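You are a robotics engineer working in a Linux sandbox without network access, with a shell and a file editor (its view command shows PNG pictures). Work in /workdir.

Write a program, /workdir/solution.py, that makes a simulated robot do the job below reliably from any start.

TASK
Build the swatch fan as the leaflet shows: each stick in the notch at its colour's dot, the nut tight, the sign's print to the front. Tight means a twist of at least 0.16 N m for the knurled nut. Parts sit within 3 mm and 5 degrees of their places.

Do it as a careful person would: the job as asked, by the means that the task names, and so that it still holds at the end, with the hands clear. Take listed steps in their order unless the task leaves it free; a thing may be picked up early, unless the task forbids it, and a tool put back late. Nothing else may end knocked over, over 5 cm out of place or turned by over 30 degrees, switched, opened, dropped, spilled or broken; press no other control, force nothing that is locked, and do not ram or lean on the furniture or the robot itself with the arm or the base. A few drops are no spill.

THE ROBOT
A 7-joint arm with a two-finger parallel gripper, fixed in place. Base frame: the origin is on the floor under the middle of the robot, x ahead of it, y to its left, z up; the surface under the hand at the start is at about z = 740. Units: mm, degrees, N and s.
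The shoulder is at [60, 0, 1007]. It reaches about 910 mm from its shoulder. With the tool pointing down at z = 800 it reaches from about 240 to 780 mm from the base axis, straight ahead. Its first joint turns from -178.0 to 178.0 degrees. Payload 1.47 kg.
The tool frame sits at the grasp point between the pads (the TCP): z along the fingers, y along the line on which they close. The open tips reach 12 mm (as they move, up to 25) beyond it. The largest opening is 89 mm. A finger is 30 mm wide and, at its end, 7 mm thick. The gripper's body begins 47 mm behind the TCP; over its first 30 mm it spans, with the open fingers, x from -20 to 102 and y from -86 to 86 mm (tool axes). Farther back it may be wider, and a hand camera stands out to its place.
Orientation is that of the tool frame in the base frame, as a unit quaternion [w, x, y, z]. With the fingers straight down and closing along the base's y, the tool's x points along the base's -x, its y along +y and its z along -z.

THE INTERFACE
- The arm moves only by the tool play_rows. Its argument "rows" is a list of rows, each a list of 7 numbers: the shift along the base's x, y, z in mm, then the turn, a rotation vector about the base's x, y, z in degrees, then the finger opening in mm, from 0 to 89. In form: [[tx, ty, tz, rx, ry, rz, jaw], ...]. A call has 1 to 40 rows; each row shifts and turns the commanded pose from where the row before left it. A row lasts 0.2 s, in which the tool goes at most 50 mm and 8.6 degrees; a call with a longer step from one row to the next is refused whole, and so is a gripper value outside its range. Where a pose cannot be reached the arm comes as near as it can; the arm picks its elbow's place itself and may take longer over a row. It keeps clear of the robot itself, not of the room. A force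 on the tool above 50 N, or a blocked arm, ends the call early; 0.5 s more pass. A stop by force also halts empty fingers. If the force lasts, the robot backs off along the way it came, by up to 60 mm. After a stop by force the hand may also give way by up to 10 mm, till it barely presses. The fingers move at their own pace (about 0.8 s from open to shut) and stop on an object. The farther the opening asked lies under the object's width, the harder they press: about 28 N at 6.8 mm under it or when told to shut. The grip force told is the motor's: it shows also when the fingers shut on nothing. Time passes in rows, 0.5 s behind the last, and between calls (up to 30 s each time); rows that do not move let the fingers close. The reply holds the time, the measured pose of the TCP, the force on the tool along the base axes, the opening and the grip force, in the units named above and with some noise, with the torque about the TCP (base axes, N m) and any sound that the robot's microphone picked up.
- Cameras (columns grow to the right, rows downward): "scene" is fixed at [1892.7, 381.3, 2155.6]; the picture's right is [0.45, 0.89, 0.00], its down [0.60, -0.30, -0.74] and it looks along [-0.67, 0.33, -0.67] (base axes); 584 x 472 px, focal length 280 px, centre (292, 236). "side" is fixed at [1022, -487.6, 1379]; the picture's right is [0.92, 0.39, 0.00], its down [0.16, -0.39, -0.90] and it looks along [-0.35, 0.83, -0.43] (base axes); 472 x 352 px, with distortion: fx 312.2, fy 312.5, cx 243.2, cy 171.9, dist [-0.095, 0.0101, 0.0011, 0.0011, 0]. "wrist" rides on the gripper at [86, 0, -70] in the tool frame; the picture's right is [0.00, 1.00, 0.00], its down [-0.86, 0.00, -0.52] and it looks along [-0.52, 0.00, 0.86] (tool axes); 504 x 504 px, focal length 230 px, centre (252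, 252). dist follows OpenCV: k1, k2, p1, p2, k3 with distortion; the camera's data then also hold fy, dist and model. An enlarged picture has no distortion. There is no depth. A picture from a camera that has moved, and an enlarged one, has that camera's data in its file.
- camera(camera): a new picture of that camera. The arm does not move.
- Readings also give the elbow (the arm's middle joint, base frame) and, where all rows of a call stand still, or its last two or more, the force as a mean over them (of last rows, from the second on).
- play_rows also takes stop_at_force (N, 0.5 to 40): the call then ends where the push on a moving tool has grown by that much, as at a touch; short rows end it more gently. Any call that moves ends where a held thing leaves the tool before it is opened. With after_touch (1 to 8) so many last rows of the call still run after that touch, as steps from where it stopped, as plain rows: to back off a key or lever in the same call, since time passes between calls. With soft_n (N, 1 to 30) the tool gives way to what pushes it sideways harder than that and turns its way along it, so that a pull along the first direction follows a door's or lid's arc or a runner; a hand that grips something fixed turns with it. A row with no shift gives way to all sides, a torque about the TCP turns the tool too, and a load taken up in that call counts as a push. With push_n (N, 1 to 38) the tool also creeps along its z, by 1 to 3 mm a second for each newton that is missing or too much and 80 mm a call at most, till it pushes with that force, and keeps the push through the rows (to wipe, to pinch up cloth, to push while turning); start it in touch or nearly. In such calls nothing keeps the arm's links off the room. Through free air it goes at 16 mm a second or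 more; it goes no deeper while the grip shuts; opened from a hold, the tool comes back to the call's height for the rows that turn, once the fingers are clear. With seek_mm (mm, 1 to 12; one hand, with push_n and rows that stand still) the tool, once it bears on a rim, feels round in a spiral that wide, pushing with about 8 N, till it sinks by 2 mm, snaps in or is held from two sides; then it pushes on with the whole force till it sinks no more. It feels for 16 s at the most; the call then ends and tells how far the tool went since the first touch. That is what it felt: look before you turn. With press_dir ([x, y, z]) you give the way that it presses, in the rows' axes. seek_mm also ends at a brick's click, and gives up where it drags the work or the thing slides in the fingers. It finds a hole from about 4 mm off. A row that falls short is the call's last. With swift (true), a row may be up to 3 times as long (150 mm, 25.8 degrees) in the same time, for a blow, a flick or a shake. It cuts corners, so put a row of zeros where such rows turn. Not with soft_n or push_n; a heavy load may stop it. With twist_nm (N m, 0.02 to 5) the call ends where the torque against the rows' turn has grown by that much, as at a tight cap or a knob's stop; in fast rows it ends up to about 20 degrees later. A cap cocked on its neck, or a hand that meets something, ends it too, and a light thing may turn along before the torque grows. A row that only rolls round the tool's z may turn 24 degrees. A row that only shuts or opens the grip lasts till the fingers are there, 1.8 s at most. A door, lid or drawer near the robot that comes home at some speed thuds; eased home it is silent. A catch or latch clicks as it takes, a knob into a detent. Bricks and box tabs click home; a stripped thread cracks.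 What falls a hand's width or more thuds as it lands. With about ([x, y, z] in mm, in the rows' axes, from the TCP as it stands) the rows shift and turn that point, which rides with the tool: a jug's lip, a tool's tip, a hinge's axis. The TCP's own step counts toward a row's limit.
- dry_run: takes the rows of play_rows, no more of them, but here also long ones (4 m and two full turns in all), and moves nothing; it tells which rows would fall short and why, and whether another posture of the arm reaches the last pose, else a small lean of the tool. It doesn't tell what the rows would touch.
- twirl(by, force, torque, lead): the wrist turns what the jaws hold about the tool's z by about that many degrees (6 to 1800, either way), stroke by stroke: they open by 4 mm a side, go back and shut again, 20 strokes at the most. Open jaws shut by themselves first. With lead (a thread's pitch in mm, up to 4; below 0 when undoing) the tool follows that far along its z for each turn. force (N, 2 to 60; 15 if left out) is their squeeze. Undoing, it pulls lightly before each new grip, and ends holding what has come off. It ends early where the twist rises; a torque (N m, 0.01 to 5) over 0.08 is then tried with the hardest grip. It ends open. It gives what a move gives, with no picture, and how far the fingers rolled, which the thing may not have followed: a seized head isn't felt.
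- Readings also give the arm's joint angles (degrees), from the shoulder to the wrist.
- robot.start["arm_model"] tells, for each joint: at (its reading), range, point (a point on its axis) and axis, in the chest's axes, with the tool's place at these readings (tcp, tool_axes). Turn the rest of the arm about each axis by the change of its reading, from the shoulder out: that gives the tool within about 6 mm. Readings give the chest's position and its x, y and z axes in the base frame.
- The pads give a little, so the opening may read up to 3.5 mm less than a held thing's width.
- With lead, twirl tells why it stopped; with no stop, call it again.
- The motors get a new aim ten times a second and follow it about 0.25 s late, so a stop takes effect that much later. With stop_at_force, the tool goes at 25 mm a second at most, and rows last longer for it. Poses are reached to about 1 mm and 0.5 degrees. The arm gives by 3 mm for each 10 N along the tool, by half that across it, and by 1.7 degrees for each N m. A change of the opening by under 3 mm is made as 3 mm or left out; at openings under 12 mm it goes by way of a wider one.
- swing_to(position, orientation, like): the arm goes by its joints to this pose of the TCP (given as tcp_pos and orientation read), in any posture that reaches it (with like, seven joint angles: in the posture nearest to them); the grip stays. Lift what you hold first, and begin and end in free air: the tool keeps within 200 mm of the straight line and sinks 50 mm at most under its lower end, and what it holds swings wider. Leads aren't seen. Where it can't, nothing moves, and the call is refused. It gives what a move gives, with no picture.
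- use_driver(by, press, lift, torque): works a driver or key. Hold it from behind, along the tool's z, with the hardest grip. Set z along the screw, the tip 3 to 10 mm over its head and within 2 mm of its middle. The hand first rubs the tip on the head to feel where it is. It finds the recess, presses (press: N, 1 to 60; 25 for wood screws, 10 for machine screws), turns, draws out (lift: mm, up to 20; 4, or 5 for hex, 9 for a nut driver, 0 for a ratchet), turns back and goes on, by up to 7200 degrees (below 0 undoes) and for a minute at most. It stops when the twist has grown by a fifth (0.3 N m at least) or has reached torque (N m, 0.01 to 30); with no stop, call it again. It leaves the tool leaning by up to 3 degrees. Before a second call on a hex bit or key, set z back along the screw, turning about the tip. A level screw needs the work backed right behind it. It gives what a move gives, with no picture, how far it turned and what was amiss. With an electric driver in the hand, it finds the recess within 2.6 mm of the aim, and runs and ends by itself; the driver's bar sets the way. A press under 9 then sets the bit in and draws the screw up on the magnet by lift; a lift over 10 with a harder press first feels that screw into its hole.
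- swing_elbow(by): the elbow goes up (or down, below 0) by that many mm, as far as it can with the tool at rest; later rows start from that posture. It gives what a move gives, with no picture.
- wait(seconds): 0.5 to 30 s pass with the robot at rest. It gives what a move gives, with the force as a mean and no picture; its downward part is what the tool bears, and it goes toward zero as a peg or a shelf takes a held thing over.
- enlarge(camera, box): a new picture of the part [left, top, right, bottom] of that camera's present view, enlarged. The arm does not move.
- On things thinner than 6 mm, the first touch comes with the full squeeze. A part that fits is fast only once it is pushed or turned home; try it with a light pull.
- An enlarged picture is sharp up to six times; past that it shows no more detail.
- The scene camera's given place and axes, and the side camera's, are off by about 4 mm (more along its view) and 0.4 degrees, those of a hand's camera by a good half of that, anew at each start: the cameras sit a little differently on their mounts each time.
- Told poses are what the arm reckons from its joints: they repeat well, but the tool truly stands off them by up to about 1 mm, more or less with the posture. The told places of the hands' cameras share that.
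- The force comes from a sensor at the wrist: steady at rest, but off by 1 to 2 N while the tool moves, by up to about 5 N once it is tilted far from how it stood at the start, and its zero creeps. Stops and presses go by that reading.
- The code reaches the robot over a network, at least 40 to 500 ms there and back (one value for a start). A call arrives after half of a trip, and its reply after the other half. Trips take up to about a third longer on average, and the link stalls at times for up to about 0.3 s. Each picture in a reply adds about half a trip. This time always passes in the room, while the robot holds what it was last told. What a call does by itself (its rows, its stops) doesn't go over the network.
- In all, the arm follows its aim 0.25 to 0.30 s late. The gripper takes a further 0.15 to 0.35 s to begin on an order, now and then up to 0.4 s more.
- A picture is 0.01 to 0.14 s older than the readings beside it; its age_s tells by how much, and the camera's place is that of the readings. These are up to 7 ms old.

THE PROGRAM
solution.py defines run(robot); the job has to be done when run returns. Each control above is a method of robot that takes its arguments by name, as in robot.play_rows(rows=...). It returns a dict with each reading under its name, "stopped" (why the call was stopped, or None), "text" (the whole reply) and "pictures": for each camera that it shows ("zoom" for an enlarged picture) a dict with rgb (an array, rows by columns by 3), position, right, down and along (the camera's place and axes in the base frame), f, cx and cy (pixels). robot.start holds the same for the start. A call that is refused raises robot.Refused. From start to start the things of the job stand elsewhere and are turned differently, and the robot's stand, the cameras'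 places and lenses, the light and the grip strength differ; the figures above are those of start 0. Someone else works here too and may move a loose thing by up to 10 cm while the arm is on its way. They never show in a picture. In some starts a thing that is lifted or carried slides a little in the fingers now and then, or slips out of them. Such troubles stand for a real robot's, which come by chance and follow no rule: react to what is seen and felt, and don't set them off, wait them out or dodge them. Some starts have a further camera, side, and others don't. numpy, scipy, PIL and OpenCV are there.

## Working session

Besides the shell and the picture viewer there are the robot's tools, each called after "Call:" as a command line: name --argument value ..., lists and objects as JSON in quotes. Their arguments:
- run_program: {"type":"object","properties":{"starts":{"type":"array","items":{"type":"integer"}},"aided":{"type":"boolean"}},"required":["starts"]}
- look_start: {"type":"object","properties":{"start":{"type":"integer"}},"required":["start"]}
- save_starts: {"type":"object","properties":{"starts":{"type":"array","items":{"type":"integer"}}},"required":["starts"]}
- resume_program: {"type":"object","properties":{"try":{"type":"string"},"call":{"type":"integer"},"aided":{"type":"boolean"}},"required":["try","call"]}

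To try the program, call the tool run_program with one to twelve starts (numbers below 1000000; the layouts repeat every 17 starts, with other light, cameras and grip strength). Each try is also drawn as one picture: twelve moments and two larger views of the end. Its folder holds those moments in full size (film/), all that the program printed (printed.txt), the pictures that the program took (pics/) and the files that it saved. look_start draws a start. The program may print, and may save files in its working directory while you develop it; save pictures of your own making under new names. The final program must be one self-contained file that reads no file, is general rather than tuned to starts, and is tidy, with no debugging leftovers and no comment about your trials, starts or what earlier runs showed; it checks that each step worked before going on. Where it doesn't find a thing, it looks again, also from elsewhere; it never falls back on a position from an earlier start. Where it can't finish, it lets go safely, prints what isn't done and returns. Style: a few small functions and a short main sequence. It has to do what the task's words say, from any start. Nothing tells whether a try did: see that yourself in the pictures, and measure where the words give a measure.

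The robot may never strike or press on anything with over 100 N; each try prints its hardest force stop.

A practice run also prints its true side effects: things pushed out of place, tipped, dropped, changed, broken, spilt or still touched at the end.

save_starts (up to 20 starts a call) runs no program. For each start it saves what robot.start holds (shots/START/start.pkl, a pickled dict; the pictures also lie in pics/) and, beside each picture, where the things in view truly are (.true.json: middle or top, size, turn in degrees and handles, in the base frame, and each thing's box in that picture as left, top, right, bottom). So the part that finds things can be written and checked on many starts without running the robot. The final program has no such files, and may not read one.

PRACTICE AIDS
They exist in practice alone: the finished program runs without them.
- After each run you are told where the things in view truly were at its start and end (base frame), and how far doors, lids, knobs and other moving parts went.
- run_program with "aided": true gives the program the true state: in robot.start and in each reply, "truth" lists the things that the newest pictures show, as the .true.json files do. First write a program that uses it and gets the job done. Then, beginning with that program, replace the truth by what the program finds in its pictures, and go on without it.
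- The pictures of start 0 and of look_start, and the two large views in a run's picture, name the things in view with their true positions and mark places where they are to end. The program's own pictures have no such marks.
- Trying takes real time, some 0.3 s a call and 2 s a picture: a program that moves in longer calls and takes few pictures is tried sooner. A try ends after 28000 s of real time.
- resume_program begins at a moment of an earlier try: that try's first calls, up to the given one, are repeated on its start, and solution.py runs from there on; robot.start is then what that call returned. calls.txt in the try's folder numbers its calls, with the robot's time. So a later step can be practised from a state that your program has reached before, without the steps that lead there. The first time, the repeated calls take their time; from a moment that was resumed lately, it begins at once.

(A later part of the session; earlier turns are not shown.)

```bash
cd /workdir && cat src/h_take.py src/i_mount.py src/j_run.py src/z_main.py
```

```text
# ------------------------------------------------------------------ taking things

Held = namedtuple("Held", "kind grip source plain")     # grip: its pose in the tool frame; plain: fit to be mounted


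def opening(kind):
    return kind.width + 12


def hover(bench, hand, extra=0.0):
    """The pose back along the fingers from which the hand may travel."""
    return hand @ frame((0, 0, (bench.travel + extra - hand[2, 3]) / hand[2, 2]))


def grasp_for(bench, kind, sighting):
    """The best pose of the hand that takes a thing, and whether it can be mounted from there."""
    pose, tipped = sighting.pose, kind in ROLLERS and askew(sighting.pose)
    heading, outward = bearing(-pose[:3, 2] if tipped else pose[:3, 0]), bench.arm.outward(pose)
    place = carry(pose, kind.middle) - (0, 0, 4) if tipped else carry(pose, (52 if kind is STICK else 0, 0, -kind.bite))
    place[2] = max(place[2], bench.table + 0.3)
    turns = range(0, 360, 15) if kind in RINGS and not tipped else (0,) if tipped and slant(pose) < 80 else (0, 180)
    sides = np.arange(2, 17, 2) + kind.width / 2
    fingertips = list(product(range(-14, 15, 2), np.r_[sides, -sides], (TIP,)))
    above, far, options = sighting.view.from_above(place[2], 1.0), apart(place, bench.arm.shoulder) > 520, []
    for turn, lean in product(turns, (0, 12, 24, 34)):
        hand = hand_at(place + (0, 0, 3 * np.sin(np.radians(lean))), heading + turn, lean) @ frame((0, 0, -TIP))
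        roll = (heading + turn - outward) % 360 - 180
        plain = kind is SIGN or not (lean or tipped or (kind is STICK and turn))
        cost = lean / 8 + (not plain) + abs(roll) / 900 + 0.5 * far * (not lean) * max(0, np.cos(np.radians(roll)))
        cost += 0.3 * blocked(bench, hand, opening(kind)) + 3 * (len(turns) > 2) * above.busy(carry(hand, fingertips))
        cost += sum(abs(hand[:3, 1] @ other[:3, 1]) ** 4 for other in bench.shunned)
        options.append((cost, hand, plain))
    for _, hand, plain in sorted(options, key=lambda option: option[0]):
        if all(bench.arm.posture(pose) is not None for pose in (hand, hover(bench, hand))):
            return hand, plain
    return None, False


def quarter_turn(arm):
    """Rolls the hand by a quarter turn, toward the middle of the wrist's range."""
    arm.swing(arm.pose @ frame(turn=(0, 0, -90 if arm.joints[6] > 0 else 90)))


def print_forward(view, sign):
    """The sign's pose so turned that its print looks along -y, from a view of one of its faces."""
    side = np.sign(carry(np.linalg.inv(sign), view.pose[:3, 3])[1])
    face = carry(sign, list(product(range(-36, 37), (2 * side,), range(-20, -5))))
    ink = np.mean(sample(view.rgb, view.pixels(face)[None])[0].sum(1) < 0.6 * view.colour(face, 80).sum())
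    log('  ink', side, round(ink, 2))  #DEV
    return sign if (ink > 0.06) == (side < 0) else sign @ level((0, 0, 0), 180)


def on_rails(bench, stick):
    return -2 < stick[2, 3] - bench.table - STICK.top < 5 and slant(stick) < 2 and apart(stick[:3, 3], bench.stand[:3, 3]) > 115


def sight(bench, kind, notch, middle):
    """A close look for a thing; the sign, and a ring that does not plainly lie flat, are also looked at from a second side."""
    views = [bench.look(middle, kind.size + 16)]
    found = [close for close in bench.spot(views[0], kind) if close.notch == notch]
    if kind is SIGN or (kind in ROLLERS and not (found and found[0].share > 0.78)):
        quarter_turn(bench.arm)
        views.append(bench.look(middle, kind.size + 16))
        guesses = [guess.pose for view in views for tipped in {False, kind in ROLLERS} for guess in bench.spot(view, kind, tipped)]
        fits = [fit(views, kind.shape, guess, (3, 3, 3, 1, 1, 2) if kind is SIGN else TIPPED_SLACK) for guess in guesses]
        found = [Sighting(share, pose, views[0], None) for pose, share in sorted(fits, key=lambda result: -result[1])]
    log('sight', kind.name, notch, middle, [(round(f.share, 2), f.pose[:3, 3], round(bearing(f.pose[:3, 0]), 1), round(slant(f.pose))) for f in found[:2]])  #DEV
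    if not found or found[0].share < 0.55:
        bench.views += views
        return None
    pose = found[0].pose
    if kind is SIGN:
        pose = upright(print_forward(views[1], pose))
    elif kind is STICK and on_rails(bench, pose):
        pose = level(views[0].on_plane(views[0].pixels(pose[:3, 3]), bench.table + STICK.top), bearing(pose[:3, 0]))
    return found[0]._replace(pose=pose)


def locate(bench, kind, notch):
    """Goes above a thing and sights it from close by; where it is not, it looks around and then all over."""
    last_sweep = bench.sweeps + 2
    for _ in range(9):
        sighting = bench.likeliest(kind, notch)
        if sighting is None:
            if bench.sweeps == last_sweep:
                break
            bench.sweep()
            continue
        middle, (hand, _) = carry(sighting.pose, kind.middle), grasp_for(bench, kind, sighting)
        log('guess', round(sighting.share, 2), sighting.pose[:3, 3], round(slant(sighting.pose)), hand is not None)  #DEV
        if hand is not None:
            bench.arm.swing(hover(bench, hand))
            bench.arm.grip(opening(kind))
            close = sight(bench, kind, notch, middle)
            if close:
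                return close
        bench.note_miss(kind, sighting)
        if hand is not None:
            bench.look_over(middle)
    raise Trouble("it is not to be found within reach")


def holding(bench, kind):
    return max(kind.width - 4, 0.7) < bench.arm.reading["grip_width"] < kind.width + 1.5


def reach_down(bench, kind, hand):
    """Lowers the open fingers round a thing; False if a touch leaves them too high for a grip."""
    arm = bench.arm
    if np.linalg.norm(turn_between(arm.pose, hand)) > 12:
        arm.swing(hover(bench, hand))
    arm.move(shifted(hand, z=kind.bite + 14), pace=5, touch=5)
    return arm.ease_to(hand) < kind.bite - min(kind.height / 3, 3)


def take(bench, kind, notch):
    """Finds a thing, grips it and lifts it."""
    arm, sighting = bench.arm, locate(bench, kind, notch)
    pose, (hand, plain) = sighting.pose, grasp_for(bench, kind, sighting)
    bench.last_place = pose[:3, 3]
    bench.emptied.append((pose[:3, 3], len(bench.views)))
    if hand is None:
        raise Trouble("it lies out of reach")
    if not reach_down(bench, kind, hand):
        bench.shunned.append(hand)
        raise Trouble("something is in the fingers' way")
    arm.grip(max(kind.width - 8, 0))
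    if not holding(bench, kind):
        arm.grip(opening(kind))
        raise Trouble("the fingers missed it")
    if kind in RINGS and not askew(pose):
        pose = level(pose[:3, 3], bearing(hand[:3, 1]) - 90)
    grip = np.linalg.inv(arm.pose) @ pose
    grip[1, 3] = 0
    bench.held = Held(kind, grip, sighting._replace(pose=pose), plain)
    if kind is STICK and plain and on_rails(bench, pose):
        bench.free_places.append(pose)
    if arm.move(shifted(arm.pose, z=16), pace=4):
        arm.move(hover(bench, arm.pose, max(kind.height - kind.bite, 0) + 40 * (not plain)))
    if not holding(bench, kind):
        raise Trouble("it slipped from the fingers")


def release(bench):
    """Opens the fingers a little, and draws them up."""
    arm, (kind, grip, _, _) = bench.arm, bench.held
    arm.grip(kind.width + 7)
    bench.last_place, bench.held = carry(arm.pose @ grip, kind.middle), None
    arm.move(shifted(arm.pose, z=12), pace=4)
    arm.rise(bench.travel)


def let_go(bench, hand):
    """Lowers what the hand holds till it reaches a pose or touches, and opens the fingers."""
    arm = bench.arm
    arm.swing(shifted(hand, z=bench.travel + 40 - hand[2, 3]))
    if arm.move(shifted(hand, z=16), pace=5, touch=5):
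        arm.ease_to(hand, 1)
    release(bench)


def resting_hands(bench):
    """Poses of the hand that would set down what it holds, the best first; a ring on its side is tipped onto its face."""
    arm, (kind, grip, source, _) = bench.arm, bench.held
    if kind is SIGN:
        return [source.pose @ np.linalg.inv(grip)]
    if kind is STICK:
        places = sorted(bench.free_places, key=lambda place: apart(place[:3, 3], source.pose[:3, 3]))
        places += [bench.stand @ level((97 * side, -33, 4), 90 + 90 * side) for side in (-1, 1)]
        hands = [place @ np.linalg.inv(grip) for place in places
                 if arm.posture(hand_at(carry(place, (60, 0, 20)), bearing(place[:3, 0]))) is not None]
    else:
        lean, hands = np.clip((np.degrees(np.arctan2(grip[0, 2], -grip[2, 2])) + 60) % 180 - 60, 0, 55), []
        for turn, x in product((0, 45, -45, 90, -90), (-76, 76)):
            spot = carry(bench.stand, (x, -36, kind.height / 2 - 2))
            hand = hand_at((0, 0, 0), bearing(spot - arm.shoulder) + 180 + turn, lean)
            hands.append(shifted(hand, *(spot - carry(hand @ grip, kind.middle))))
    return sorted(hands, key=lambda hand: blocked(bench, shifted(hand, z=6), opening(kind)))


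def set_aside(bench):
    """Puts what the hand holds where it can be taken plainly, and notes that as the place to look for it first."""
    kind, grip, source, _ = bench.held
    for hand in resting_hands(bench):
        if all(bench.arm.posture(pose) is not None for pose in (hand, shifted(hand, z=bench.travel + 40 - hand[2, 3]))):
            let_go(bench, hand)
            bench.look_over(bench.last_place)
            bench.sightings[kind.name].append(Sighting(1.3, upright(hand @ grip), bench.views[-1], source.notch))
            return
    raise Trouble("there is no place to set it down")


def fetch(bench, kind, notch=None):
    """Takes a thing so that it can be mounted."""
    for _ in range(4):
        if not bench.held:
            take(bench, kind, notch)
        if bench.held.plain:
            return
        set_aside(bench)
    raise Trouble("it does not come to lie handily")


def measure_held(bench):
    """Sees how the thing sits in the fingers now."""
    arm, (kind, grip, _, _) = bench.arm, bench.held
    if not holding(bench, kind):
        raise Trouble("it slipped from the fingers")
    expected, shape = arm.pose @ grip, stick_shape(34) if kind is STICK else kind.shape
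    if kind is SIGN:
        view, slack = bench.look(carry(expected, (30 * np.sign(grip[0, 0]), 0, -8)), 32), (1.5, 0.7, 1.5, 0.3, 0.5, 0.3)
    else:
        view = bench.look(carry(expected, (6 if kind is STICK else 0, 0, 0)), kind.width / 2 + 18)
        slack = (2, 1, 2, 0, 2, 0.7 if kind is STICK else 0)
    fits = [fit([view], shape, expected @ frame((x, 0, z)), slack, 1.5) for x in (0, -2, 2, -4, 4, -6, 6) for z in (0, -4)]
    pose, _ = max(fits, key=lambda result: result[1] - 0.005 * np.linalg.norm(result[0] - expected))
    pose, share = fit([view], shape, pose, slack, 1.0)
    change = np.linalg.inv(expected) @ pose  #DEV
    log('  held', round(share, 2), change[:3, 3], turn_between(np.eye(4), change))  #DEV
    if share < 0.35:
        raise Trouble("it cannot be made out in the fingers")
    bench.held = bench.held._replace(grip=np.linalg.inv(arm.pose) @ pose)


# ------------------------------------------------------------------ building

Part = namedtuple("Part", "name kind bottom notch")     # bottom: the height of its underside over the plate
STICKS = [Part(f"the {colour} stick", STICK, SEAT + 4 * notch, notch) for notch, colour in enumerate(COLOURS)]
STACK = [Part("the collar", COLLAR, 0, None), *STICKS, Part("the cover disc", DISC, 60, None),
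         Part("the washer", WASHER, 65, None), Part("the nut", NUT, 74, None)]
NUT_DOWN = 67.2


def seat_of(bench, part, bottom):
    """The pose of a part over its place, with its underside that high; a ring is turned as suits the wrist."""
    top = bottom + part.kind.height
    if part.kind is SIGN:
        return bench.stand @ frame((0, SLOT_Y, top))
    if part.kind is STICK:
        return bench.stand @ level((0, 0, top), notch_angle(part.notch))
    outward = bench.arm.outward(bench.stand) - bearing(bench.stand[:3, 0])
    return bench.stand @ level((0, 0, top), next(yaw for yaw in (90, 130, 50, 170, 10) if abs((yaw - outward) % 360 - 180) < 130))


def hand_for(bench, part, bottom):
    return seat_of(bench, part, bottom) @ np.linalg.inv(bench.held.grip)


def seated(bench, part):
    """Whether the camera sees a part in its place."""
    arm, kind, seat = bench.arm, part.kind, seat_of(bench, part, part.bottom)
    above = hand_at((*carry(seat, (52 if kind is STICK else 0, 0, 0))[:2], bench.travel), bearing(seat[:3, 0]))
    if np.linalg.norm((arm.pose - above)[:3, 3]) > 15:
        arm.swing(above)
    view = bench.look(carry(seat, kind.middle), kind.size + 10)
    shape = kind.shape[kind.shape[:, 0] > 12] if kind is STICK else kind.shape      # the eye below would pass for a stick's own
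    pose, share = fit([view], shape, seat, (1, 1, 1, 1, 1, 0 if kind in RINGS else 2), 1.5)
    off = np.linalg.inv(seat) @ pose  #DEV
    log('  seated', round(share, 2), off[:3, 3], turn_between(np.eye(4), off), kind is STICK and notch_for(view, pose, bench.tints))  #DEV
    return share > 0.35 and np.linalg.norm((pose - seat)[:3, 3]) < 2.5 and np.linalg.norm(turn_between(seat, pose)) < 4


def onto_post(bench, part):
    """Brings the hole of what the hand holds over the post, and a little way down it."""
    arm = bench.arm
    for _ in range(4):
        if apart(arm.pose[:3, 3], hand_for(bench, part, POST)[:3, 3]) > 3 or arm.pose[2, 3] > bench.travel + 30:
            arm.swing(hand_for(bench, part, POST + 16))
        measure_held(bench)
        if not check_stand(bench, (0, -10, 0)):
            continue
        if arm.move(hand_for(bench, part, POST + 8), pace=4) and arm.move(hand_for(bench, part, POST + 3), pace=2.5):
            arm.move(hand_for(bench, part, POST - 6), pace=1, touch=2.5)
        reached = arm.pose[2, 3] - hand_for(bench, part, POST)[2, 3]
        log('  entry', round(reached, 1), arm.pose[:3, 3] - hand_for(bench, part, POST - 6)[:3, 3], arm.reading['force'])  #DEV
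        if reached < -3.5:
            return
        arm.move(shifted(arm.pose, z=16 - reached), pace=5)
    raise Trouble("its hole does not find the post")


def thread(bench, part):
    """Slides a part down the post, and lets it go when the fingertips or the part itself are just over its place."""
    arm, kind = bench.arm, part.kind
    fetch(bench, kind, part.notch)
    onto_post(bench, part)
    end = hand_for(bench, part, part.bottom + max(TIP - bench.held.grip[2, 3] - kind.height, 0) + 0.5)
    if arm.pose[2, 3] > end[2, 3] + 9:
        arm.move(shifted(end, z=8), pace=5, touch=6)
    left = arm.ease_to(end, 3)
    log('  down', arm.pose[:3, 3] - end[:3, 3], arm.reading['force'])  #DEV
    if holding(bench, kind) and left > 3.5:
        raise Trouble("it does not go down to its place")
    release(bench)


def into_slot(bench, part):
    """Stands the sign in its slot; where it meets the rim, it tries a little farther along."""
    arm = bench.arm
    fetch(bench, SIGN)
    for along in (0, 0, 1.2, -1.2, 0, 2.4, -2.4):
        if arm.pose[2, 3] > bench.travel - 10:
            arm.swing(hand_for(bench, part, POST + 16))
        arm.move(shifted(hand_for(bench, part, SLOT_RIM + 22), *(-14 * bench.stand[:3, 1])), pace=5, touch=5)
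        measure_held(bench)
        if not check_stand(bench, (0, -40, 0)):
            continue
        for bottom, pace, touch in ((SLOT_RIM + 9, 4, 5), (SLOT_RIM + 3, 2.5, 5), (-1, 1, 3)):
            arm.move(shifted(hand_for(bench, part, bottom), *(along * bench.stand[:3, 0])), pace=pace, touch=touch)
        left = arm.pose[2, 3] - hand_for(bench, part, 0)[2, 3]
        log('  slot', round(left, 1), arm.pose[:3, 3] - hand_for(bench, part, 0)[:3, 3], arm.reading['force'], arm.reading['torque'])  #DEV
        if left < 5:
            return release(bench)
        arm.move(shifted(arm.pose, z=8), pace=4)
    raise Trouble("it does not find the slot")


def build_in(bench, part):
    """Puts one part in its place, and makes sure that it is there."""
    dropped_there = bench.last_place is not None and not bench.held and apart(bench.last_place, carry(seat_of(bench, part, 0), part.kind.middle)) < 20
    if not (dropped_there and seated(bench, part)):
        (into_slot if part.kind is SIGN else thread)(bench, part)
        if not seated(bench, part):
            raise Trouble("it is not seen in its place")
    bench.fanned += part.kind is STICK


def tighten(bench, nut):
    """Turns the nut down the post till the wrist feels the twist, and sees that it has come down on the washer."""
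    arm, tight = bench.arm, nut._replace(bottom=NUT_DOWN)
    bottom = next((bottom for bottom in (nut.bottom, nut.bottom - 3, NUT_DOWN) if seated(bench, nut._replace(bottom=bottom))), None)
    if bottom is None:
        raise Trouble("the nut is not seen on the post")
    seat = seat_of(bench, nut, bottom)
    hand = hand_at(carry(seat, (0, 0, TIP - NUT.bite + 1)), bearing(seat[:3, 0]))
    arm.swing(hover(bench, hand))
    arm.grip(opening(NUT))
    if not reach_down(bench, NUT, hand):
        raise Trouble("something is in the fingers' way")
    for _ in range(5):
        arm.reading = bench.robot.twirl(by=1800, force=15, torque=TWIST, lead=1.0)
        if stop := arm.reading["stopped"]:
            break
    arm.grip(opening(NUT))
    arm.rise(bench.travel)
    if "torque asked for" not in str(stop):
        raise Trouble(stop or "the twist does not rise")
    if not seated(bench, tight):
        raise Trouble("the nut is not seen down on the washer")


# ------------------------------------------------------------------ the job

def recover(bench):
    """After a trouble: gets clear, sets down what the fingers still hold, and looks where that is now."""
    arm, held = bench.arm, bench.held
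    if held and arm.reading["grip_width"] < arm.jaw + 0.7:
        bench.last_place, bench.held = carry(arm.pose @ held.grip, held.kind.middle), None
    arm.rise(bench.travel + 20)
    if bench.held and held.kind is not SIGN:
        set_aside(bench)
    elif bench.last_place is not None and not bench.held:
        bench.look_over(bench.last_place)


def attempt(bench, name, step, *details):
    """Does a step, and begins it anew after a trouble; False if it never works."""
    bench.last_place, bench.shunned = None, []
    log('==', name)  #DEV
    for again in range(6):
        try:
            if again:
                recover(bench)
            step(bench, *details)
            checkpoint(bench, name)  #DEV
            return True
        except (Trouble, bench.robot.Refused) as trouble:
            print(f"Trouble with {name}: {trouble}")
            log('TROUBLE', name, trouble)  #DEV
    return False


def leave(bench):
    """Sets down what the hand still holds, and takes the open hand up and clear."""
    try:
        if bench.held:
            bench.arm.rise(bench.travel + 20)
            set_aside(bench)
    except (Trouble, bench.robot.Refused) as trouble:
        print(f"Trouble with setting a part down: {trouble}")
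    bench.arm.rise(bench.travel + 80)
    if not bench.held:
        bench.arm.grip(89)


def run(robot):
    robot = Rec(robot)  #DEV
    bench = Bench(robot)
    steps = [("the stand", measure_stand), *[(part.name, build_in, part) for part in STACK],
             ("tightening the nut", tighten, STACK[-1]), ("the sign", build_in, Part("the sign", SIGN, 0, None))]
    while steps and attempt(bench, *steps[0]):
        steps.pop(0)
    leave(bench)
    print("Not done: " + ", ".join(step[0] for step in steps) if steps else "The swatch fan is built.")
```

```bash
cd /workdir && cat build.sh lg.sh src/rec.py && ./build.sh src/z_main.py && python -c "import ast;ast.parse(open('solution.py').read())" && wc -l solution.py
```

```text
#!/bin/sh
# usage: build.sh main.py  (dev build with the recorder) | build.sh final
cd /workdir
if [ "$1" = final ]; then cat src/[a-y]_*.py src/z_main.py | grep -v '#DEV' > solution.py
else cat src/[a-y]_*.py src/rec.py $1 > solution.py; fi
python3 -m py_compile solution.py && wc -l solution.py
#!/bin/sh
# lg.sh run from-pattern lines
sed -n "/$2/,\$p" runs/$1/log.txt | head -${3:-30} | sed -E 's/stop_at_force/saf/; s/play_rows //; s/, -?0\.[0-4], -?0\.[0-4], -?0\.[0-4]\]/]/; s/\[-?[0-9]+, -?[0-9]+, -?[0-9]+, -?[0-9]+, -?[0-9]+, -?[0-9]+, -?[0-9]+\] //; s/the force on the tool changed by as much.*/touch/; s/.rows.: //; s/s\/[0-9]+ /s /; s/enlarge.*/pic/' | cut -c1-${4:-170}


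import pickle as _pk, time as _tm
_LOG=open('log.txt','w')
def log(*a): print(*a,file=_LOG,flush=True)
class Rec:
    def __init__(s,r):
        s.r=r; s.start=r.start; s.Refused=r.Refused; s.n=0; s.f=open('calls.pkl','wb'); s.t0=_tm.time(); s.dump('start',{},r.start)
    def dump(s,name,kw,out):
        o=dict(out); o['pictures']={}
        for k,v in out.get('pictures',{}).items():
            fn=f'p{s.n:04d}_{k}.png'; cv2.imwrite(fn,v['rgb'][:,:,::-1]); o['pictures'][k]={**{a:b for a,b in v.items() if a!='rgb'},'file':fn}
        _pk.dump((s.n,name,kw,o),s.f); s.f.flush()
    def __getattr__(s,name):
        def call(**kw):
            s.n+=1
            short={k:(v if k!='rows' else (len(v),np.round(np.sum(v,0)[:6],1).tolist(),v[-1][6])) for k,v in kw.items() if k not in('orientation','like','position','camera')}
            try: out=getattr(s.r,name)(**kw)
            except s.Refused as e: log(f'#{s.n}',name,kw if name=='swing_to' else short,'REFUSED',e); raise
            s.dump(name,kw,out)
            if 'tcp_pos' in out:
                extra=[l for l in out['text'].split('\n') if l.split(':')[0] not in('time','tcp_pos','orientation','force','mean force','torque','grip_width','finger_force','joint angles','elbow','chest position','chest axes',"joints allow a turn about the tool's z of")]
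                log(f'#{s.n}',f"{out['time']}s/{_tm.time()-s.t0:.0f}",name,short,out['tcp_pos'],[int(j) for j in out['joint angles']],'F',out['force'],'w',out['grip_width'],out['finger_force'],' | '.join(extra)[:400])
            else: log(f'#{s.n}',name,short)
            return out
        return call
def checkpoint(bench,name):
    _pk.dump({k:getattr(bench,k) for k in ('mount','table','stand','tints','free_places','emptied','fanned','sweeps')}|{'held':bench.held and (bench.held.kind.name,)+tuple(bench.held[1:]),'jaw':bench.arm.jaw,'ov':[v.n for v in bench.views]},open(f'ck{bench.robot.n}.pkl','wb')); log('==',name,'@',bench.robot.n)
_pic=Bench.picture
def _picture(s,*a):
    v=_pic(s,*a); v.n=s.robot.n; return v
Bench.picture=_picture
def restore(robot,d,n,state=None):
    d='/workdir/runs/'+d; cs=[]
    with open(d+'/calls.pkl','rb') as f:
        while True:
            try: cs.append(_pk.load(f))
            except EOFError: break
    def pic(p): return dict(p,rgb=cv2.imread(d+'/'+p['file'])[:,:,::-1].copy())
    now=robot.wait(seconds=0.5); st=dict(cs[0][3]); st['pictures']={k:pic(v) for k,v in st['pictures'].items()}
    robot.start=st; b=Bench(robot)
    state=state or _pk.load(open(f'{d}/ck{n}.pkl','rb'))
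    for k in ('mount','table','stand','tints','free_places','emptied','fanned','sweeps'): setattr(b,k,state.get(k,getattr(b,k)))
    for m,name,kw,o in cs:
        if 'tcp_pos' in o: b.arm.reading=o
        if m in state.get('ov',()): b.views.append(view_of(pic(o['pictures']['zoom']),b.arm.pose,max(b.arm.reading['grip_width'],0),b.mount)); b.views[-1].n=m
    b.arm.reading=now; b.arm.jaw=state['jaw']
    if state['held']: b.held=Held({k.name:k for k in (COLLAR,STICK,DISC,WASHER,NUT,SIGN)}[state['held'][0]],*state['held'][1:])
    return b
np.set_printoptions(precision=2,suppress=True,linewidth=170,legacy='1.25')
def snap(bench):
    if 'side' in bench.robot.start['pictures']:
        p=bench.robot.start['pictures']['side']; d=bench.arm.pose[:3,3]-p['position']; z=d@p['along']; u=d@p['right']/z*p['f']+p['cx']; v=d@p['down']/z*p['f']+p['cy']
        try: bench.robot.enlarge(camera='side',box=[int(u-45),int(v-45),int(u+45),int(v+45)])
        except Exception as e: log(e)
1208 solution.py
1208 solution.py
```

Call:
run_program --starts '[1,25,6,8,11,14]'

```text
start 1: the program did not end by itself; ended at 1058 s after 728 calls; force stops 0; side effects: none; picture: runs/015_start1/film.png
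truly, at the start (base frame, mm): swatch fan stand middle [482.0, 333.0, 787.0], turned -49.0 degrees; spacer collar middle [422.0, 580.0, 746.0], turned -108.0 degrees; white swatch stick middle [652.0, 144.0, 760.0], turned -25.0 degrees; beige swatch stick middle [273.0, 549.0, 760.0], turned -48.0 degrees; yellow swatch stick middle [774.0, 87.0, 760.0], turned -25.0 degrees; orange swatch stick middle [333.0, 482.0, 760.0], turned -48.0 degrees; red swatch stick middle [733.0, 106.0, 760.0], turned -25.0 degrees; pink swatch stick middle [212.0, 615.0, 760.0], turned -48.0 degrees; purple swatch stick middle [363.0, 448.0, 760.0], turned -48.0 degrees; blue swatch stick middle [815.0, 68.0, 760.0], turned -25.0 degrees; teal swatch stick middle [243.0, 582.0, 760.0], turned -48.0 degrees; green swatch stick middle [611.0, 164.0, 760.0], turned -25.0 degrees; brown swatch stick middle [303.0, 515.0, 760.0], turned -48.0 degrees; black swatch stick middle [693.0, 125.0, 760.0], turned -25.0 degrees; cover disc middle [207.0, 458.0, 759.0], turned -48.0 degrees; steel washer middle [260.0, 399.0, 761.0], turned -48.0 degrees
truly, at the end (base frame, mm): swatch fan stand middle [482.0, 333.0, 787.0], turned -49.0 degrees; spacer collar middle [471.0, 323.0, 760.0], turned -35.0 degrees; white swatch stick middle [438.0, 377.0, 769.0], turned 31.0 degrees; beige swatch stick middle [453.0, 384.0, 773.0], turned 17.0 degrees; yellow swatch stick middle [470.0, 387.0, 777.0], turned 2.0 degrees; orange swatch stick middle [485.0, 385.0, 781.0], turned -12.0 degrees; red swatch stick middle [500.0, 381.0, 786.0], turned -27.0 degrees; pink swatch stick middle [514.0, 372.0, 790.0], turned -42.0 degrees; purple swatch stick middle [524.0, 359.0, 794.0], turned -56.0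 degrees; blue swatch stick middle [531.0, 345.0, 798.0], turned -71.0 degrees; teal swatch stick middle [535.0, 329.0, 802.0], turned -85.0 degrees; green swatch stick middle [534.0, 313.0, 806.0], turned -100.0 degrees; black swatch stick middle [522.0, 284.0, 814.0], turned -129.0 degrees; cover disc middle [472.0, 323.0, 816.0], turned -152.0 degrees; steel washer middle [260.0, 399.0, 761.0], turned -48.0 degrees; shade sign middle [703.0, 0.0, 765.0], turned -25.0 degrees
Trouble with the washer: it is not to be found within reach
Trouble with the washer: it is not to be found within reach
Trouble with the washer: it is not to be found within reach
Trouble with the washer: it is not to be found within reach
Trouble with the washer: it is not to be found within reach

start 25: the program did not end by itself; ended at 868 s after 580 calls; force stops 0; side effects: none; picture: runs/015_start25/film.png
truly, at the start (base frame, mm): swatch fan stand middle [418.0, 338.0, 787.0], turned -51.0 degrees; spacer collar middle [130.0, 515.0, 746.0], turned -25.0 degrees; white swatch stick middle [650.0, 220.0, 760.0], turned -59.0 degrees; beige swatch stick middle [259.0, 603.0, 760.0], turned -45.0 degrees; yellow swatch stick middle [720.0, 104.0, 760.0], turned -59.0 degrees; orange swatch stick middle [323.0, 539.0, 760.0], turned -45.0 degrees; red swatch stick middle [697.0, 143.0, 760.0], turned -59.0 degrees; pink swatch stick middle [196.0, 666.0, 760.0], turned -45.0 degrees; purple swatch stick middle [355.0, 507.0, 760.0], turned -45.0 degrees; blue swatch stick middle [744.0, 66.0, 760.0], turned -59.0 degrees; teal swatch stick middle [227.0, 634.0, 760.0], turned -45.0 degrees; green swatch stick middle [627.0, 259.0, 760.0], turned -59.0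 degrees; brown swatch stick middle [291.0, 571.0, 760.0], turned -45.0 degrees; black swatch stick middle [674.0, 182.0, 760.0], turned -59.0 degrees; cover disc middle [198.0, 509.0, 759.0], turned -45.0 degrees; steel washer middle [254.0, 453.0, 761.0], turned -45.0 degrees
truly, at the end (base frame, mm): swatch fan stand middle [418.0, 338.0, 787.0], turned -51.0 degrees; white swatch stick middle [376.0, 385.0, 769.0], turned 29.0 degrees; beige swatch stick middle [391.0, 391.0, 773.0], turned 15.0 degrees; yellow swatch stick middle [408.0, 393.0, 777.0], turned 0.0 degrees; orange swatch stick middle [424.0, 390.0, 781.0], turned -15.0 degrees; red swatch stick middle [439.0, 385.0, 786.0], turned -29.0 degrees; pink swatch stick middle [451.0, 375.0, 790.0], turned -44.0 degrees; purple swatch stick middle [461.0, 363.0, 794.0], turned -59.0 degrees; blue swatch stick middle [468.0, 348.0, 798.0], turned -73.0 degrees; teal swatch stick middle [470.0, 333.0, 802.0], turned -88.0 degrees; green swatch stick middle [469.0, 316.0, 806.0], turned -102.0 degrees; brown swatch stick middle [464.0, 301.0, 810.0], turned -117.0 degrees; black swatch stick middle [456.0, 288.0, 814.0], turned -131.0 degrees; shade sign middle [612.0, 71.0, 765.0], turned -59.0 degrees; knurled nut middle [553.0, 170.0, 755.0], turned -59.0 degrees
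Trouble with the washer: it is not to be found within reach
Trouble with the washer: it is not to be found within reach
Trouble with the washer: it is not to be found within reach

start 6: the program ran to its end; ended at 1061 s after 436 calls; force stops 0; side effects: none; picture: runs/015_start6/film.png
truly, at the start (base frame, mm): swatch fan stand middle [417.0, 311.0, 787.0], turned 135.0 degrees; spacer collar middle [102.0, 465.0, 746.0], turned 27.0 degrees; white swatch stick middle [603.0, 178.0, 760.0], turned -40.0 degrees; beige swatch stick middle [248.0, 565.0, 760.0], turned -41.0 degrees; yellow swatch stick middle [706.0, 91.0, 760.0], turned -40.0 degrees; orange swatch stick middle [317.0, 506.0, 760.0], turned -41.0 degrees; red swatch stick middle [672.0, 120.0, 760.0], turned -40.0 degrees; pink swatch stick middle [180.0, 624.0, 760.0], turned -41.0 degrees; purple swatch stick middle [351.0, 477.0, 760.0], turned -41.0 degrees; blue swatch stick middle [740.0, 61.0, 760.0], turned -40.0 degrees; teal swatch stick middle [214.0, 594.0, 760.0], turned -41.0 degrees; green swatch stick middle [569.0, 207.0, 760.0], turned -40.0 degrees; brown swatch stick middle [283.0, 535.0, 760.0], turned -41.0 degrees; black swatch stick middle [637.0, 149.0, 760.0], turned -40.0 degrees; cover disc middle [194.0, 467.0, 759.0], turned -41.0 degrees; steel washer middle [255.0, 415.0, 761.0], turned -41.0 degrees
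truly, at the end (base frame, mm): swatch fan stand middle [416.0, 311.0, 787.0], turned 135.0 degrees; spacer collar middle [426.0, 321.0, 760.0], turned 23.0 degrees; white swatch stick middle [463.0, 270.0, 769.0], turned -145.0 degrees; beige swatch stick middle [449.0, 261.0, 773.0], turned -159.0 degrees; yellow swatch stick middle [433.0, 258.0, 777.0], turned -174.0 degrees; orange swatch stick middle [418.0, 259.0, 781.0], turned 172.0 degrees; red swatch stick middle [402.0, 263.0, 785.0], turned 157.0 degrees; pink swatch stick middle [388.0, 270.0, 790.0], turned 142.0 degrees; purple swatch stick middle [376.0, 282.0, 794.0], turned 128.0 degrees; blue swatch stick middle [368.0, 296.0, 798.0], turned 113.0 degrees; teal swatch stick middle [364.0, 312.0, 802.0], turned 99.0 degrees; green swatch stick middle [364.0, 328.0, 806.0], turned 84.0 degrees; brown swatch stick middle [367.0, 343.0, 810.0], turned 69.0 degrees; black swatch stick middle [374.0, 358.0, 814.0], turned 55.0 degrees; cover disc middle [426.0, 321.0, 816.0], turned -59.0 degrees; steel washer middle [426.0, 321.0, 819.0], turned -15.0 degrees
The swatch fan is built.

start 8: the program ran to its end; ended at 1121 s after 694 calls; force stops 0; side effects: none; picture: runs/015_start8/film.png
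truly, at the start (base frame, mm): swatch fan stand middle [418.0, 338.0, 787.0], turned -51.0 degrees; spacer collar middle [130.0, 515.0, 746.0], turned -25.0 degrees; white swatch stick middle [650.0, 220.0, 760.0], turned -59.0 degrees; beige swatch stick middle [259.0, 603.0, 760.0], turned -45.0 degrees; yellow swatch stick middle [720.0, 104.0, 760.0], turned -59.0 degrees; orange swatch stick middle [323.0, 539.0, 760.0], turned -45.0 degrees; red swatch stick middle [697.0, 143.0, 760.0], turned -59.0 degrees; pink swatch stick middle [196.0, 666.0, 760.0], turned -45.0 degrees; purple swatch stick middle [355.0, 507.0, 760.0], turned -45.0 degrees; blue swatch stick middle [744.0, 66.0, 760.0], turned -59.0 degrees; teal swatch stick middle [227.0, 634.0, 760.0], turned -45.0 degrees; green swatch stick middle [627.0, 259.0, 760.0], turned -59.0 degrees; brown swatch stick middle [291.0, 571.0, 760.0], turned -45.0 degrees; black swatch stick middle [674.0, 182.0, 760.0], turned -59.0 degrees; cover disc middle [198.0, 509.0, 759.0], turned -45.0 degrees; steel washer middle [254.0, 453.0, 761.0], turned -45.0 degrees
truly, at the end (base frame, mm): swatch fan stand middle [418.0, 338.0, 787.0], turned -51.0 degrees; spacer collar middle [407.0, 330.0, 760.0], turned 141.0 degrees; white swatch stick middle [377.0, 386.0, 769.0], turned 29.0 degrees; beige swatch stick middle [392.0, 391.0, 773.0], turned 14.0 degrees; yellow swatch stick middle [407.0, 394.0, 777.0], turned 0.0 degrees; orange swatch stick middle [424.0, 391.0, 781.0], turned -15.0 degrees; red swatch stick middle [439.0, 385.0, 786.0], turned -30.0 degrees; pink swatch stick middle [451.0, 375.0, 790.0], turned -44.0 degrees; purple swatch stick middle [461.0, 362.0, 794.0], turned -59.0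 degrees; blue swatch stick middle [468.0, 349.0, 798.0], turned -73.0 degrees; teal swatch stick middle [471.0, 332.0, 802.0], turned -88.0 degrees; green swatch stick middle [469.0, 316.0, 806.0], turned -102.0 degrees; brown swatch stick middle [465.0, 301.0, 810.0], turned -117.0 degrees; black swatch stick middle [455.0, 287.0, 814.0], turned -131.0 degrees; cover disc middle [407.0, 330.0, 816.0], turned 57.0 degrees; steel washer middle [254.0, 453.0, 761.0], turned -45.0 degrees
Trouble with the washer: it is not to be found within reach
Trouble with the washer: it is not to be found within reach
Trouble with the washer: it is not to be found within reach
Trouble with the washer: it is not to be found within reach
Trouble with the washer: it is not to be found within reach
Trouble with the washer: it is not to be found within reach
Not done: the washer, the nut, tightening the nut, the sign

start 11: the program ran to its end; ended at 926 s after 410 calls; force stops 0; side effects: none; picture: runs/015_start11/film.png
truly, at the start (base frame, mm): swatch fan stand middle [386.0, 329.0, 787.0], turned -139.0 degrees; spacer collar middle [138.0, 437.0, 746.0], turned 96.0 degrees; white swatch stick middle [573.0, 217.0, 760.0], turned -32.0 degrees; beige swatch stick middle [200.0, 605.0, 760.0], turned -49.0 degrees; yellow swatch stick middle [687.0, 144.0, 760.0], turned -32.0 degrees; orange swatch stick middle [260.0, 537.0, 760.0], turned -49.0 degrees; red swatch stick middle [649.0, 168.0, 760.0], turned -32.0 degrees; pink swatch stick middle [141.0, 672.0, 760.0], turned -49.0 degrees; purple swatch stick middle [290.0, 503.0, 760.0], turned -49.0 degrees; blue swatch stick middle [725.0, 120.0, 760.0], turned -32.0 degrees; teal swatch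 stick middle [171.0, 638.0, 760.0], turned -49.0 degrees; green swatch stick middle [535.0, 241.0, 760.0], turned -32.0 degrees; brown swatch stick middle [230.0, 571.0, 760.0], turned -49.0 degrees; black swatch stick middle [611.0, 193.0, 760.0], turned -32.0 degrees; cover disc middle [133.0, 515.0, 759.0], turned -49.0 degrees; steel washer middle [186.0, 455.0, 761.0], turned -49.0 degrees
truly, at the end (base frame, mm): swatch fan stand middle [385.0, 329.0, 787.0], turned -138.0 degrees; spacer collar middle [377.0, 340.0, 760.0], turned -150.0 degrees; white swatch stick middle [430.0, 373.0, 769.0], turned -58.0 degrees; beige swatch stick middle [437.0, 358.0, 773.0], turned -73.0 degrees; yellow swatch stick middle [440.0, 342.0, 777.0], turned -88.0 degrees; orange swatch stick middle [438.0, 327.0, 781.0], turned -102.0 degrees; red swatch stick middle [433.0, 311.0, 785.0], turned -116.0 degrees; pink swatch stick middle [424.0, 299.0, 790.0], turned -131.0 degrees; purple swatch stick middle [412.0, 287.0, 794.0], turned -145.0 degrees; blue swatch stick middle [398.0, 281.0, 798.0], turned -160.0 degrees; teal swatch stick middle [382.0, 277.0, 802.0], turned -175.0 degrees; green swatch stick middle [366.0, 278.0, 806.0], turned 171.0 degrees; brown swatch stick middle [351.0, 282.0, 810.0], turned 156.0 degrees; black swatch stick middle [337.0, 290.0, 814.0], turned 142.0 degrees; cover disc middle [376.0, 340.0, 816.0], turned -142.0 degrees; shade sign middle [336.0, 384.0, 771.0], turned -138.0 degrees
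The swatch fan is built.

start 14: the program ran to its end; ended at 962 s after 445 calls; force stops 0; side effects: none; picture: runs/015_start14/film.png
truly, at the start (base frame, mm): swatch fan stand middle [409.0, 385.0, 787.0], turned -50.0 degrees; spacer collar middle [51.0, 643.0, 746.0], turned -137.0 degrees; white swatch stick middle [599.0, 253.0, 760.0], turned -42.0 degrees; beige swatch stick middle [238.0, 635.0, 760.0], turned -46.0 degrees; yellow swatch stick middle [700.0, 163.0, 760.0], turned -42.0 degrees; orange swatch stick middle [301.0, 570.0, 760.0], turned -46.0 degrees; red swatch stick middle [666.0, 193.0, 760.0], turned -42.0 degrees; pink swatch stick middle [175.0, 699.0, 760.0], turned -46.0 degrees; purple swatch stick middle [332.0, 538.0, 760.0], turned -46.0 degrees; blue swatch stick middle [733.0, 132.0, 760.0], turned -42.0 degrees; teal swatch stick middle [207.0, 667.0, 760.0], turned -46.0 degrees; green swatch stick middle [566.0, 283.0, 760.0], turned -42.0 degrees; brown swatch stick middle [269.0, 602.0, 760.0], turned -46.0 degrees; black swatch stick middle [633.0, 223.0, 760.0], turned -42.0 degrees; cover disc middle [175.0, 542.0, 759.0], turned -46.0 degrees; shade sign middle [606.0, 100.0, 765.0], turned -42.0 degrees
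truly, at the end (base frame, mm): swatch fan stand middle [409.0, 385.0, 787.0], turned -50.0 degrees; spacer collar middle [398.0, 375.0, 760.0], turned -84.0 degrees; white swatch stick middle [366.0, 431.0, 769.0], turned 30.0 degrees; beige swatch stick middle [381.0, 437.0, 773.0], turned 15.0 degrees; yellow swatch stick middle [397.0, 440.0, 777.0], turned 1.0 degrees; orange swatch stick middle [412.0, 437.0, 781.0], turned -14.0 degrees; red swatch stick middle [427.0, 431.0, 785.0], turned -28.0 degrees; pink swatch stick middle [440.0, 422.0, 790.0], turned -43.0 degrees; purple swatch stick middle [451.0, 410.0, 794.0], turned -57.0 degrees; blue swatch stick middle [458.0, 396.0, 798.0], turned -72.0 degrees; teal swatch stick middle [461.0, 380.0, 802.0], turned -86.0 degrees; green swatch stick middle [460.0, 364.0, 806.0], turned -101.0 degrees; brown swatch stick middle [455.0, 348.0, 810.0], turned -115.0 degrees; black swatch stick middle [446.0, 334.0, 814.0], turned -130.0 degrees; cover disc middle [397.0, 376.0, 816.0], turned 30.0 degrees; steel washer middle [397.0, 376.0, 819.0], turned -139.0 degrees
Trouble with the washer: the fingers missed it
The swatch fan is built.
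```

```bash
cd /workdir && ls runs | tail -8 && ls runs/015_start1 | grep -v '^p0' && tail -20 runs/015_start1/printed.txt && tail -5 runs/015_start1/log.txt | cut -c1-200; tail -8 runs/015_start25/printed.txt; tail -3 runs/015_start25/log.txt | cut -c1-200; free -m
```

```text
014_start25
014_start28
015_start1
015_start11
015_start14
015_start25
015_start6
015_start8
calls.pkl
calls.txt
ck104.pkl
ck143.pkl
ck163.pkl
ck183.pkl
ck204.pkl
ck233.pkl
ck273.pkl
ck293.pkl
ck313.pkl
ck333.pkl
ck353.pkl
ck373.pkl
ck38.pkl
ck64.pkl
ck84.pkl
film
film.png
log.txt
pics
printed.txt
solution.py
Trouble with the washer: it is not to be found within reach
Trouble with the washer: it is not to be found within reach
Trouble with the washer: it is not to be found within reach
Trouble with the washer: it is not to be found within reach
Trouble with the washer: it is not to be found within reach
#724 enlarge {'box': [0, 0, 302, 302]}
#725 enlarge {'box': [201, 0, 503, 302]}
#726 1057.5s/1733 swing_to {} [134.6, 424.1, 1040.2] [76, -7, 3, 112, 0, 78, 0] F [-0.4, 0.1, 0.0] w 0.0 18.1 
#727 enlarge {'box': [0, 0, 302, 302]}
#728 enlarge {'box': [201, 0, 503, 302]}
Trouble with the washer: it is not to be found within reach
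Trouble with the washer: it is not to be found within reach
Trouble with the washer: it is not to be found within reach
#578 867.7s/1262 swing_to {} [254.7, -337.5, 1039.8] [-58, -40, -1, 151, -2, 37, 1] F [0.0, 0.9, 0.0] w 0.0 22.6 
#579 enlarge {'box': [0, 0, 302, 302]}
#580 enlarge {'box': [201, 0, 503, 302]}
               total        used        free      shared  buff/cache   available
Mem:            3984         276        3800          13          62        3707
Swap:              0           0           0
```

```bash
cd /workdir && for s in 1 25 8 6 11 14; do echo "--- $s"; grep -v '^#' runs/015_start$s/log.txt | sed -n '/== the washer/,$p' | head -24 | cut -c1-200; done
```

```text
--- 1
== the washer
guess 0.81 [261.72 398.06 764.33] 0 True
sight washer None [261.72 398.06 763.43] [(0.5, array([260.75, 398.73, 763.14]), -0.0, 0)]
guess 0.74 [260.25 398.46 768.35] 0 True
sight washer None [260.25 398.46 767.45] [(0.53, array([260.7 , 399.32, 763.5 ]), -0.0, 0)]
guess 0.76 [260.85 397.91 768.61] 0 True
sight washer None [260.85 397.91 767.71] [(0.52, array([260.77, 399.18, 763.51]), -0.0, 0)]
TROUBLE the washer it is not to be found within reach
TROUBLE the washer it is not to be found within reach
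TROUBLE the washer it is not to be found within reach
TROUBLE the washer it is not to be found within reach
TROUBLE the washer it is not to be found within reach
--- 25
== the washer
guess 0.86 [254.79 452.08 761.99] 0 True
sight washer None [254.79 452.08 761.09] [(0.53, array([254.74, 453.03, 762.24]), 0.0, 0)]
guess 0.72 [254.77 452.11 764.75] 0 True
sight washer None [254.77 452.11 763.85] [(0.5, array([254.93, 453.08, 762.4 ]), -0.0, 0)]
guess 0.93 [254.96 452.08 763.63] 0 True
sight washer None [254.96 452.08 762.73] [(0.46, array([255.18, 452.68, 762.34]), -0.0, 0)]
TROUBLE the washer it is not to be found within reach
guess 0.93 [255.27 451.88 764.9 ] 0 True
sight washer None [255.27 451.88 764.  ] [(0.48, array([255.01, 452.78, 761.94]), -0.0, 0)]
TROUBLE the washer it is not to be found within reach
TROUBLE the washer it is not to be found within reach
--- 8
== the washer
guess 0.81 [253.01 452.03 760.81] 0 True
sight washer None [253.01 452.03 759.91] [(0.47, array([253.92, 452.6 , 762.26]), -0.0, 0)]
guess 0.61 [252.8  452.07 763.43] 0 True
sight washer None [252.8  452.07 762.53] [(0.54, array([254.07, 452.9 , 762.21]), -0.0, 0)]
guess 0.83 [252.52 451.86 763.89] 0 True
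sight washer None [252.51 451.86 762.99] [(0.45, array([253.89, 452.51, 762.29]), -0.0, 0)]
TROUBLE the washer it is not to be found within reach
TROUBLE the washer it is not to be found within reach
TROUBLE the washer it is not to be found within reach
TROUBLE the washer it is not to be found within reach
TROUBLE the washer it is not to be found within reach
TROUBLE the washer it is not to be found within reach
--- 6
== the washer
guess 0.81 [253.58 415.33 763.48] 0 True
sight washer None [253.58 415.33 762.58] [(0.7, array([254.29, 415.26, 762.17]), -0.0, 0)]
  held 0.91 [ 0.29  0.23 -0.62] [-0.  -0.3 -0. ]
  stand 0.45 [ 0.37 -0.18  0.  ] 0.12
  entry -0.9 [ 0.66 -0.36  5.14] [-0.1, 0.2, -0.4]
  held 0.93 [-0.61 -0.11  0.24] [-0.   -9.09  0.  ]
  stand 0.44 [-0.22  0.18  0.  ] -0.06
  entry -5.6 [-0.22  0.34  0.42] [-0.2, 0.1, -0.4]
  down [ 0.18 -0.36  0.54] [-0.5, 0.4, 0.7]
  seated 0.64 [-0.25 -0.27 -0.52] [-0.53 -0.2  -0.  ] False
== the washer @ 375
== the nut
guess 0.89 [526.08 100.18 762.48] 0 True
sight nut None [526.08 100.18 755.48] [(0.82, array([527.1 ,  99.68, 762.98]), 0.0, 0)]
  held 0.96 [ 0.27  0.28 -0.5 ] [ 0.   -0.08 -0.  ]
  stand 0.4 [-0.2  -0.17  0.  ] 0.02
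  entry -6.1 [ 0.61  0.38 -0.12] [0.5, 1.0, -1.1]
  down [ 0.61  0.38 -0.62] [0.4, 0.5, -0.8]
  seated 0.94 [-0.45  0.28  0.17] [-0.02 -0.13  0.  ] False
== the nut @ 394
== tightening the nut
  seated 0.95 [-0.46  0.27  0.14] [-0.   -0.11  0.  ] False
  seated 0.9 [-0.36 -0.22  0.47] [-0.11 -0.11  0.  ] False
--- 11
== the washer
guess 0.87 [187.77 454.75 761.46] 0 True
sight washer None [187.77 454.75 760.56] [(0.58, array([187.41, 455.13, 762.25]), -0.0, 0)]
  held 0.86 [ 0.85  0.06 -0.39] [0.   0.03 0.  ]
  stand 0.43 [0.08 0.14 0.  ] 0.09
  entry -5.9 [-0.66  0.3   0.05] [0.2, 0.2, 0.5]
  down [ 0.24 -0.1  -0.1 ] [0.4, 0.2, 0.2]
  seated 0.67 [-0.32 -0.26 -0.59] [-0.44 -0.03 -0.  ] False
== the washer @ 347
== the nut
guess 0.91 [509.02 127.07 761.53] 0 True
sight nut None [509.02 127.06 754.53] [(0.81, array([509.12, 127.71, 762.3 ]), -0.0, 0)]
  held 0.92 [0.02 0.41 0.6 ] [0.   0.39 0.  ]
  stand 0.44 [-0.09  0.11  0.  ] 0.01
  entry -3.7 [-0.73 -0.21  2.3 ] [1.1, 0.7, 0.2]
  down [-0.63  0.29 -0.2 ] [-1.7, 2.2, -0.2]
  seated 0.94 [-0.04 -0.65 -0.02] [ 0.08 -0.1  -0.  ] False
== the nut @ 367
== tightening the nut
  seated 0.95 [-0.11 -0.66 -0.02] [ 0.07 -0.02 -0.  ] False
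  seated 0.98 [-0.94 -0.74  0.73] [ 0.13 -0.27 -0.  ] False
== tightening the nut @ 378
== the sign
guess 0.87 [606.11  65.26 781.78] 0 True
--- 14
== the washer
guess 0.87 [230.58 484.95 761.81] 0 True
sight washer None [230.58 484.95 760.91] [(0.61, array([230.62, 485.25, 761.69]), -0.0, 0)]
TROUBLE the washer the fingers missed it
guess 0.71 [229.04 484.97 762.97] 0 True
sight washer None [229.04 484.97 762.07] [(0.51, array([229.32, 486.33, 761.38]), 0.0, 1)]
guess 0.74 [229.35 485.21 763.71] 0 True
sight washer None [229.35 485.21 762.81] [(0.48, array([229.53, 486.3 , 761.56]), 0.0, 1)]
guess 0.77 [229.24 485.22 763.41] 0 True
sight washer None [229.24 485.22 762.51] [(0.58, array([229.38, 486.5 , 761.75]), 0.0, 1)]
  held 0.95 [ 0.5   0.02 -0.63] [-0.    0.57  0.  ]
  stand 0.41 [-0.08  0.1   0.  ] -0.02
  entry -6.2 [ 0.13  0.56 -0.17] [0.1, 0.1, 0.4]
  down [ 0.53 -0.64  0.01] [0.3, 0.3, 0.3]
  seated 0.62 [-0.37 -0.25 -1.26] [-0.24  0.81 -0.  ] False
== the washer @ 378
== the nut
guess 0.87 [518.73 175.66 758.87] 0 True
sight nut None [518.71 175.68 751.87] [(0.9, array([519.6 , 177.26, 760.16]), -40.2, 2), (0.89, array([519.6 , 177.27, 760.16]), -0.0, 2)]
  held 0.69 [-0.66 -0.06  0.45] [-0.   -0.11  0.  ]
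  stand 0.44 [-0.01  0.04  0.  ] 0.03
  entry -6.6 [ 0.06  0.1  -0.59] [-0.1, -0.3, 0.2]
  down [ 0.06  0.1  -1.09] [0.5, 0.6, -2.0]
  seated 0.97 [-0.53 -0.42 -0.28] [0.13 0.24 0.  ] False
```

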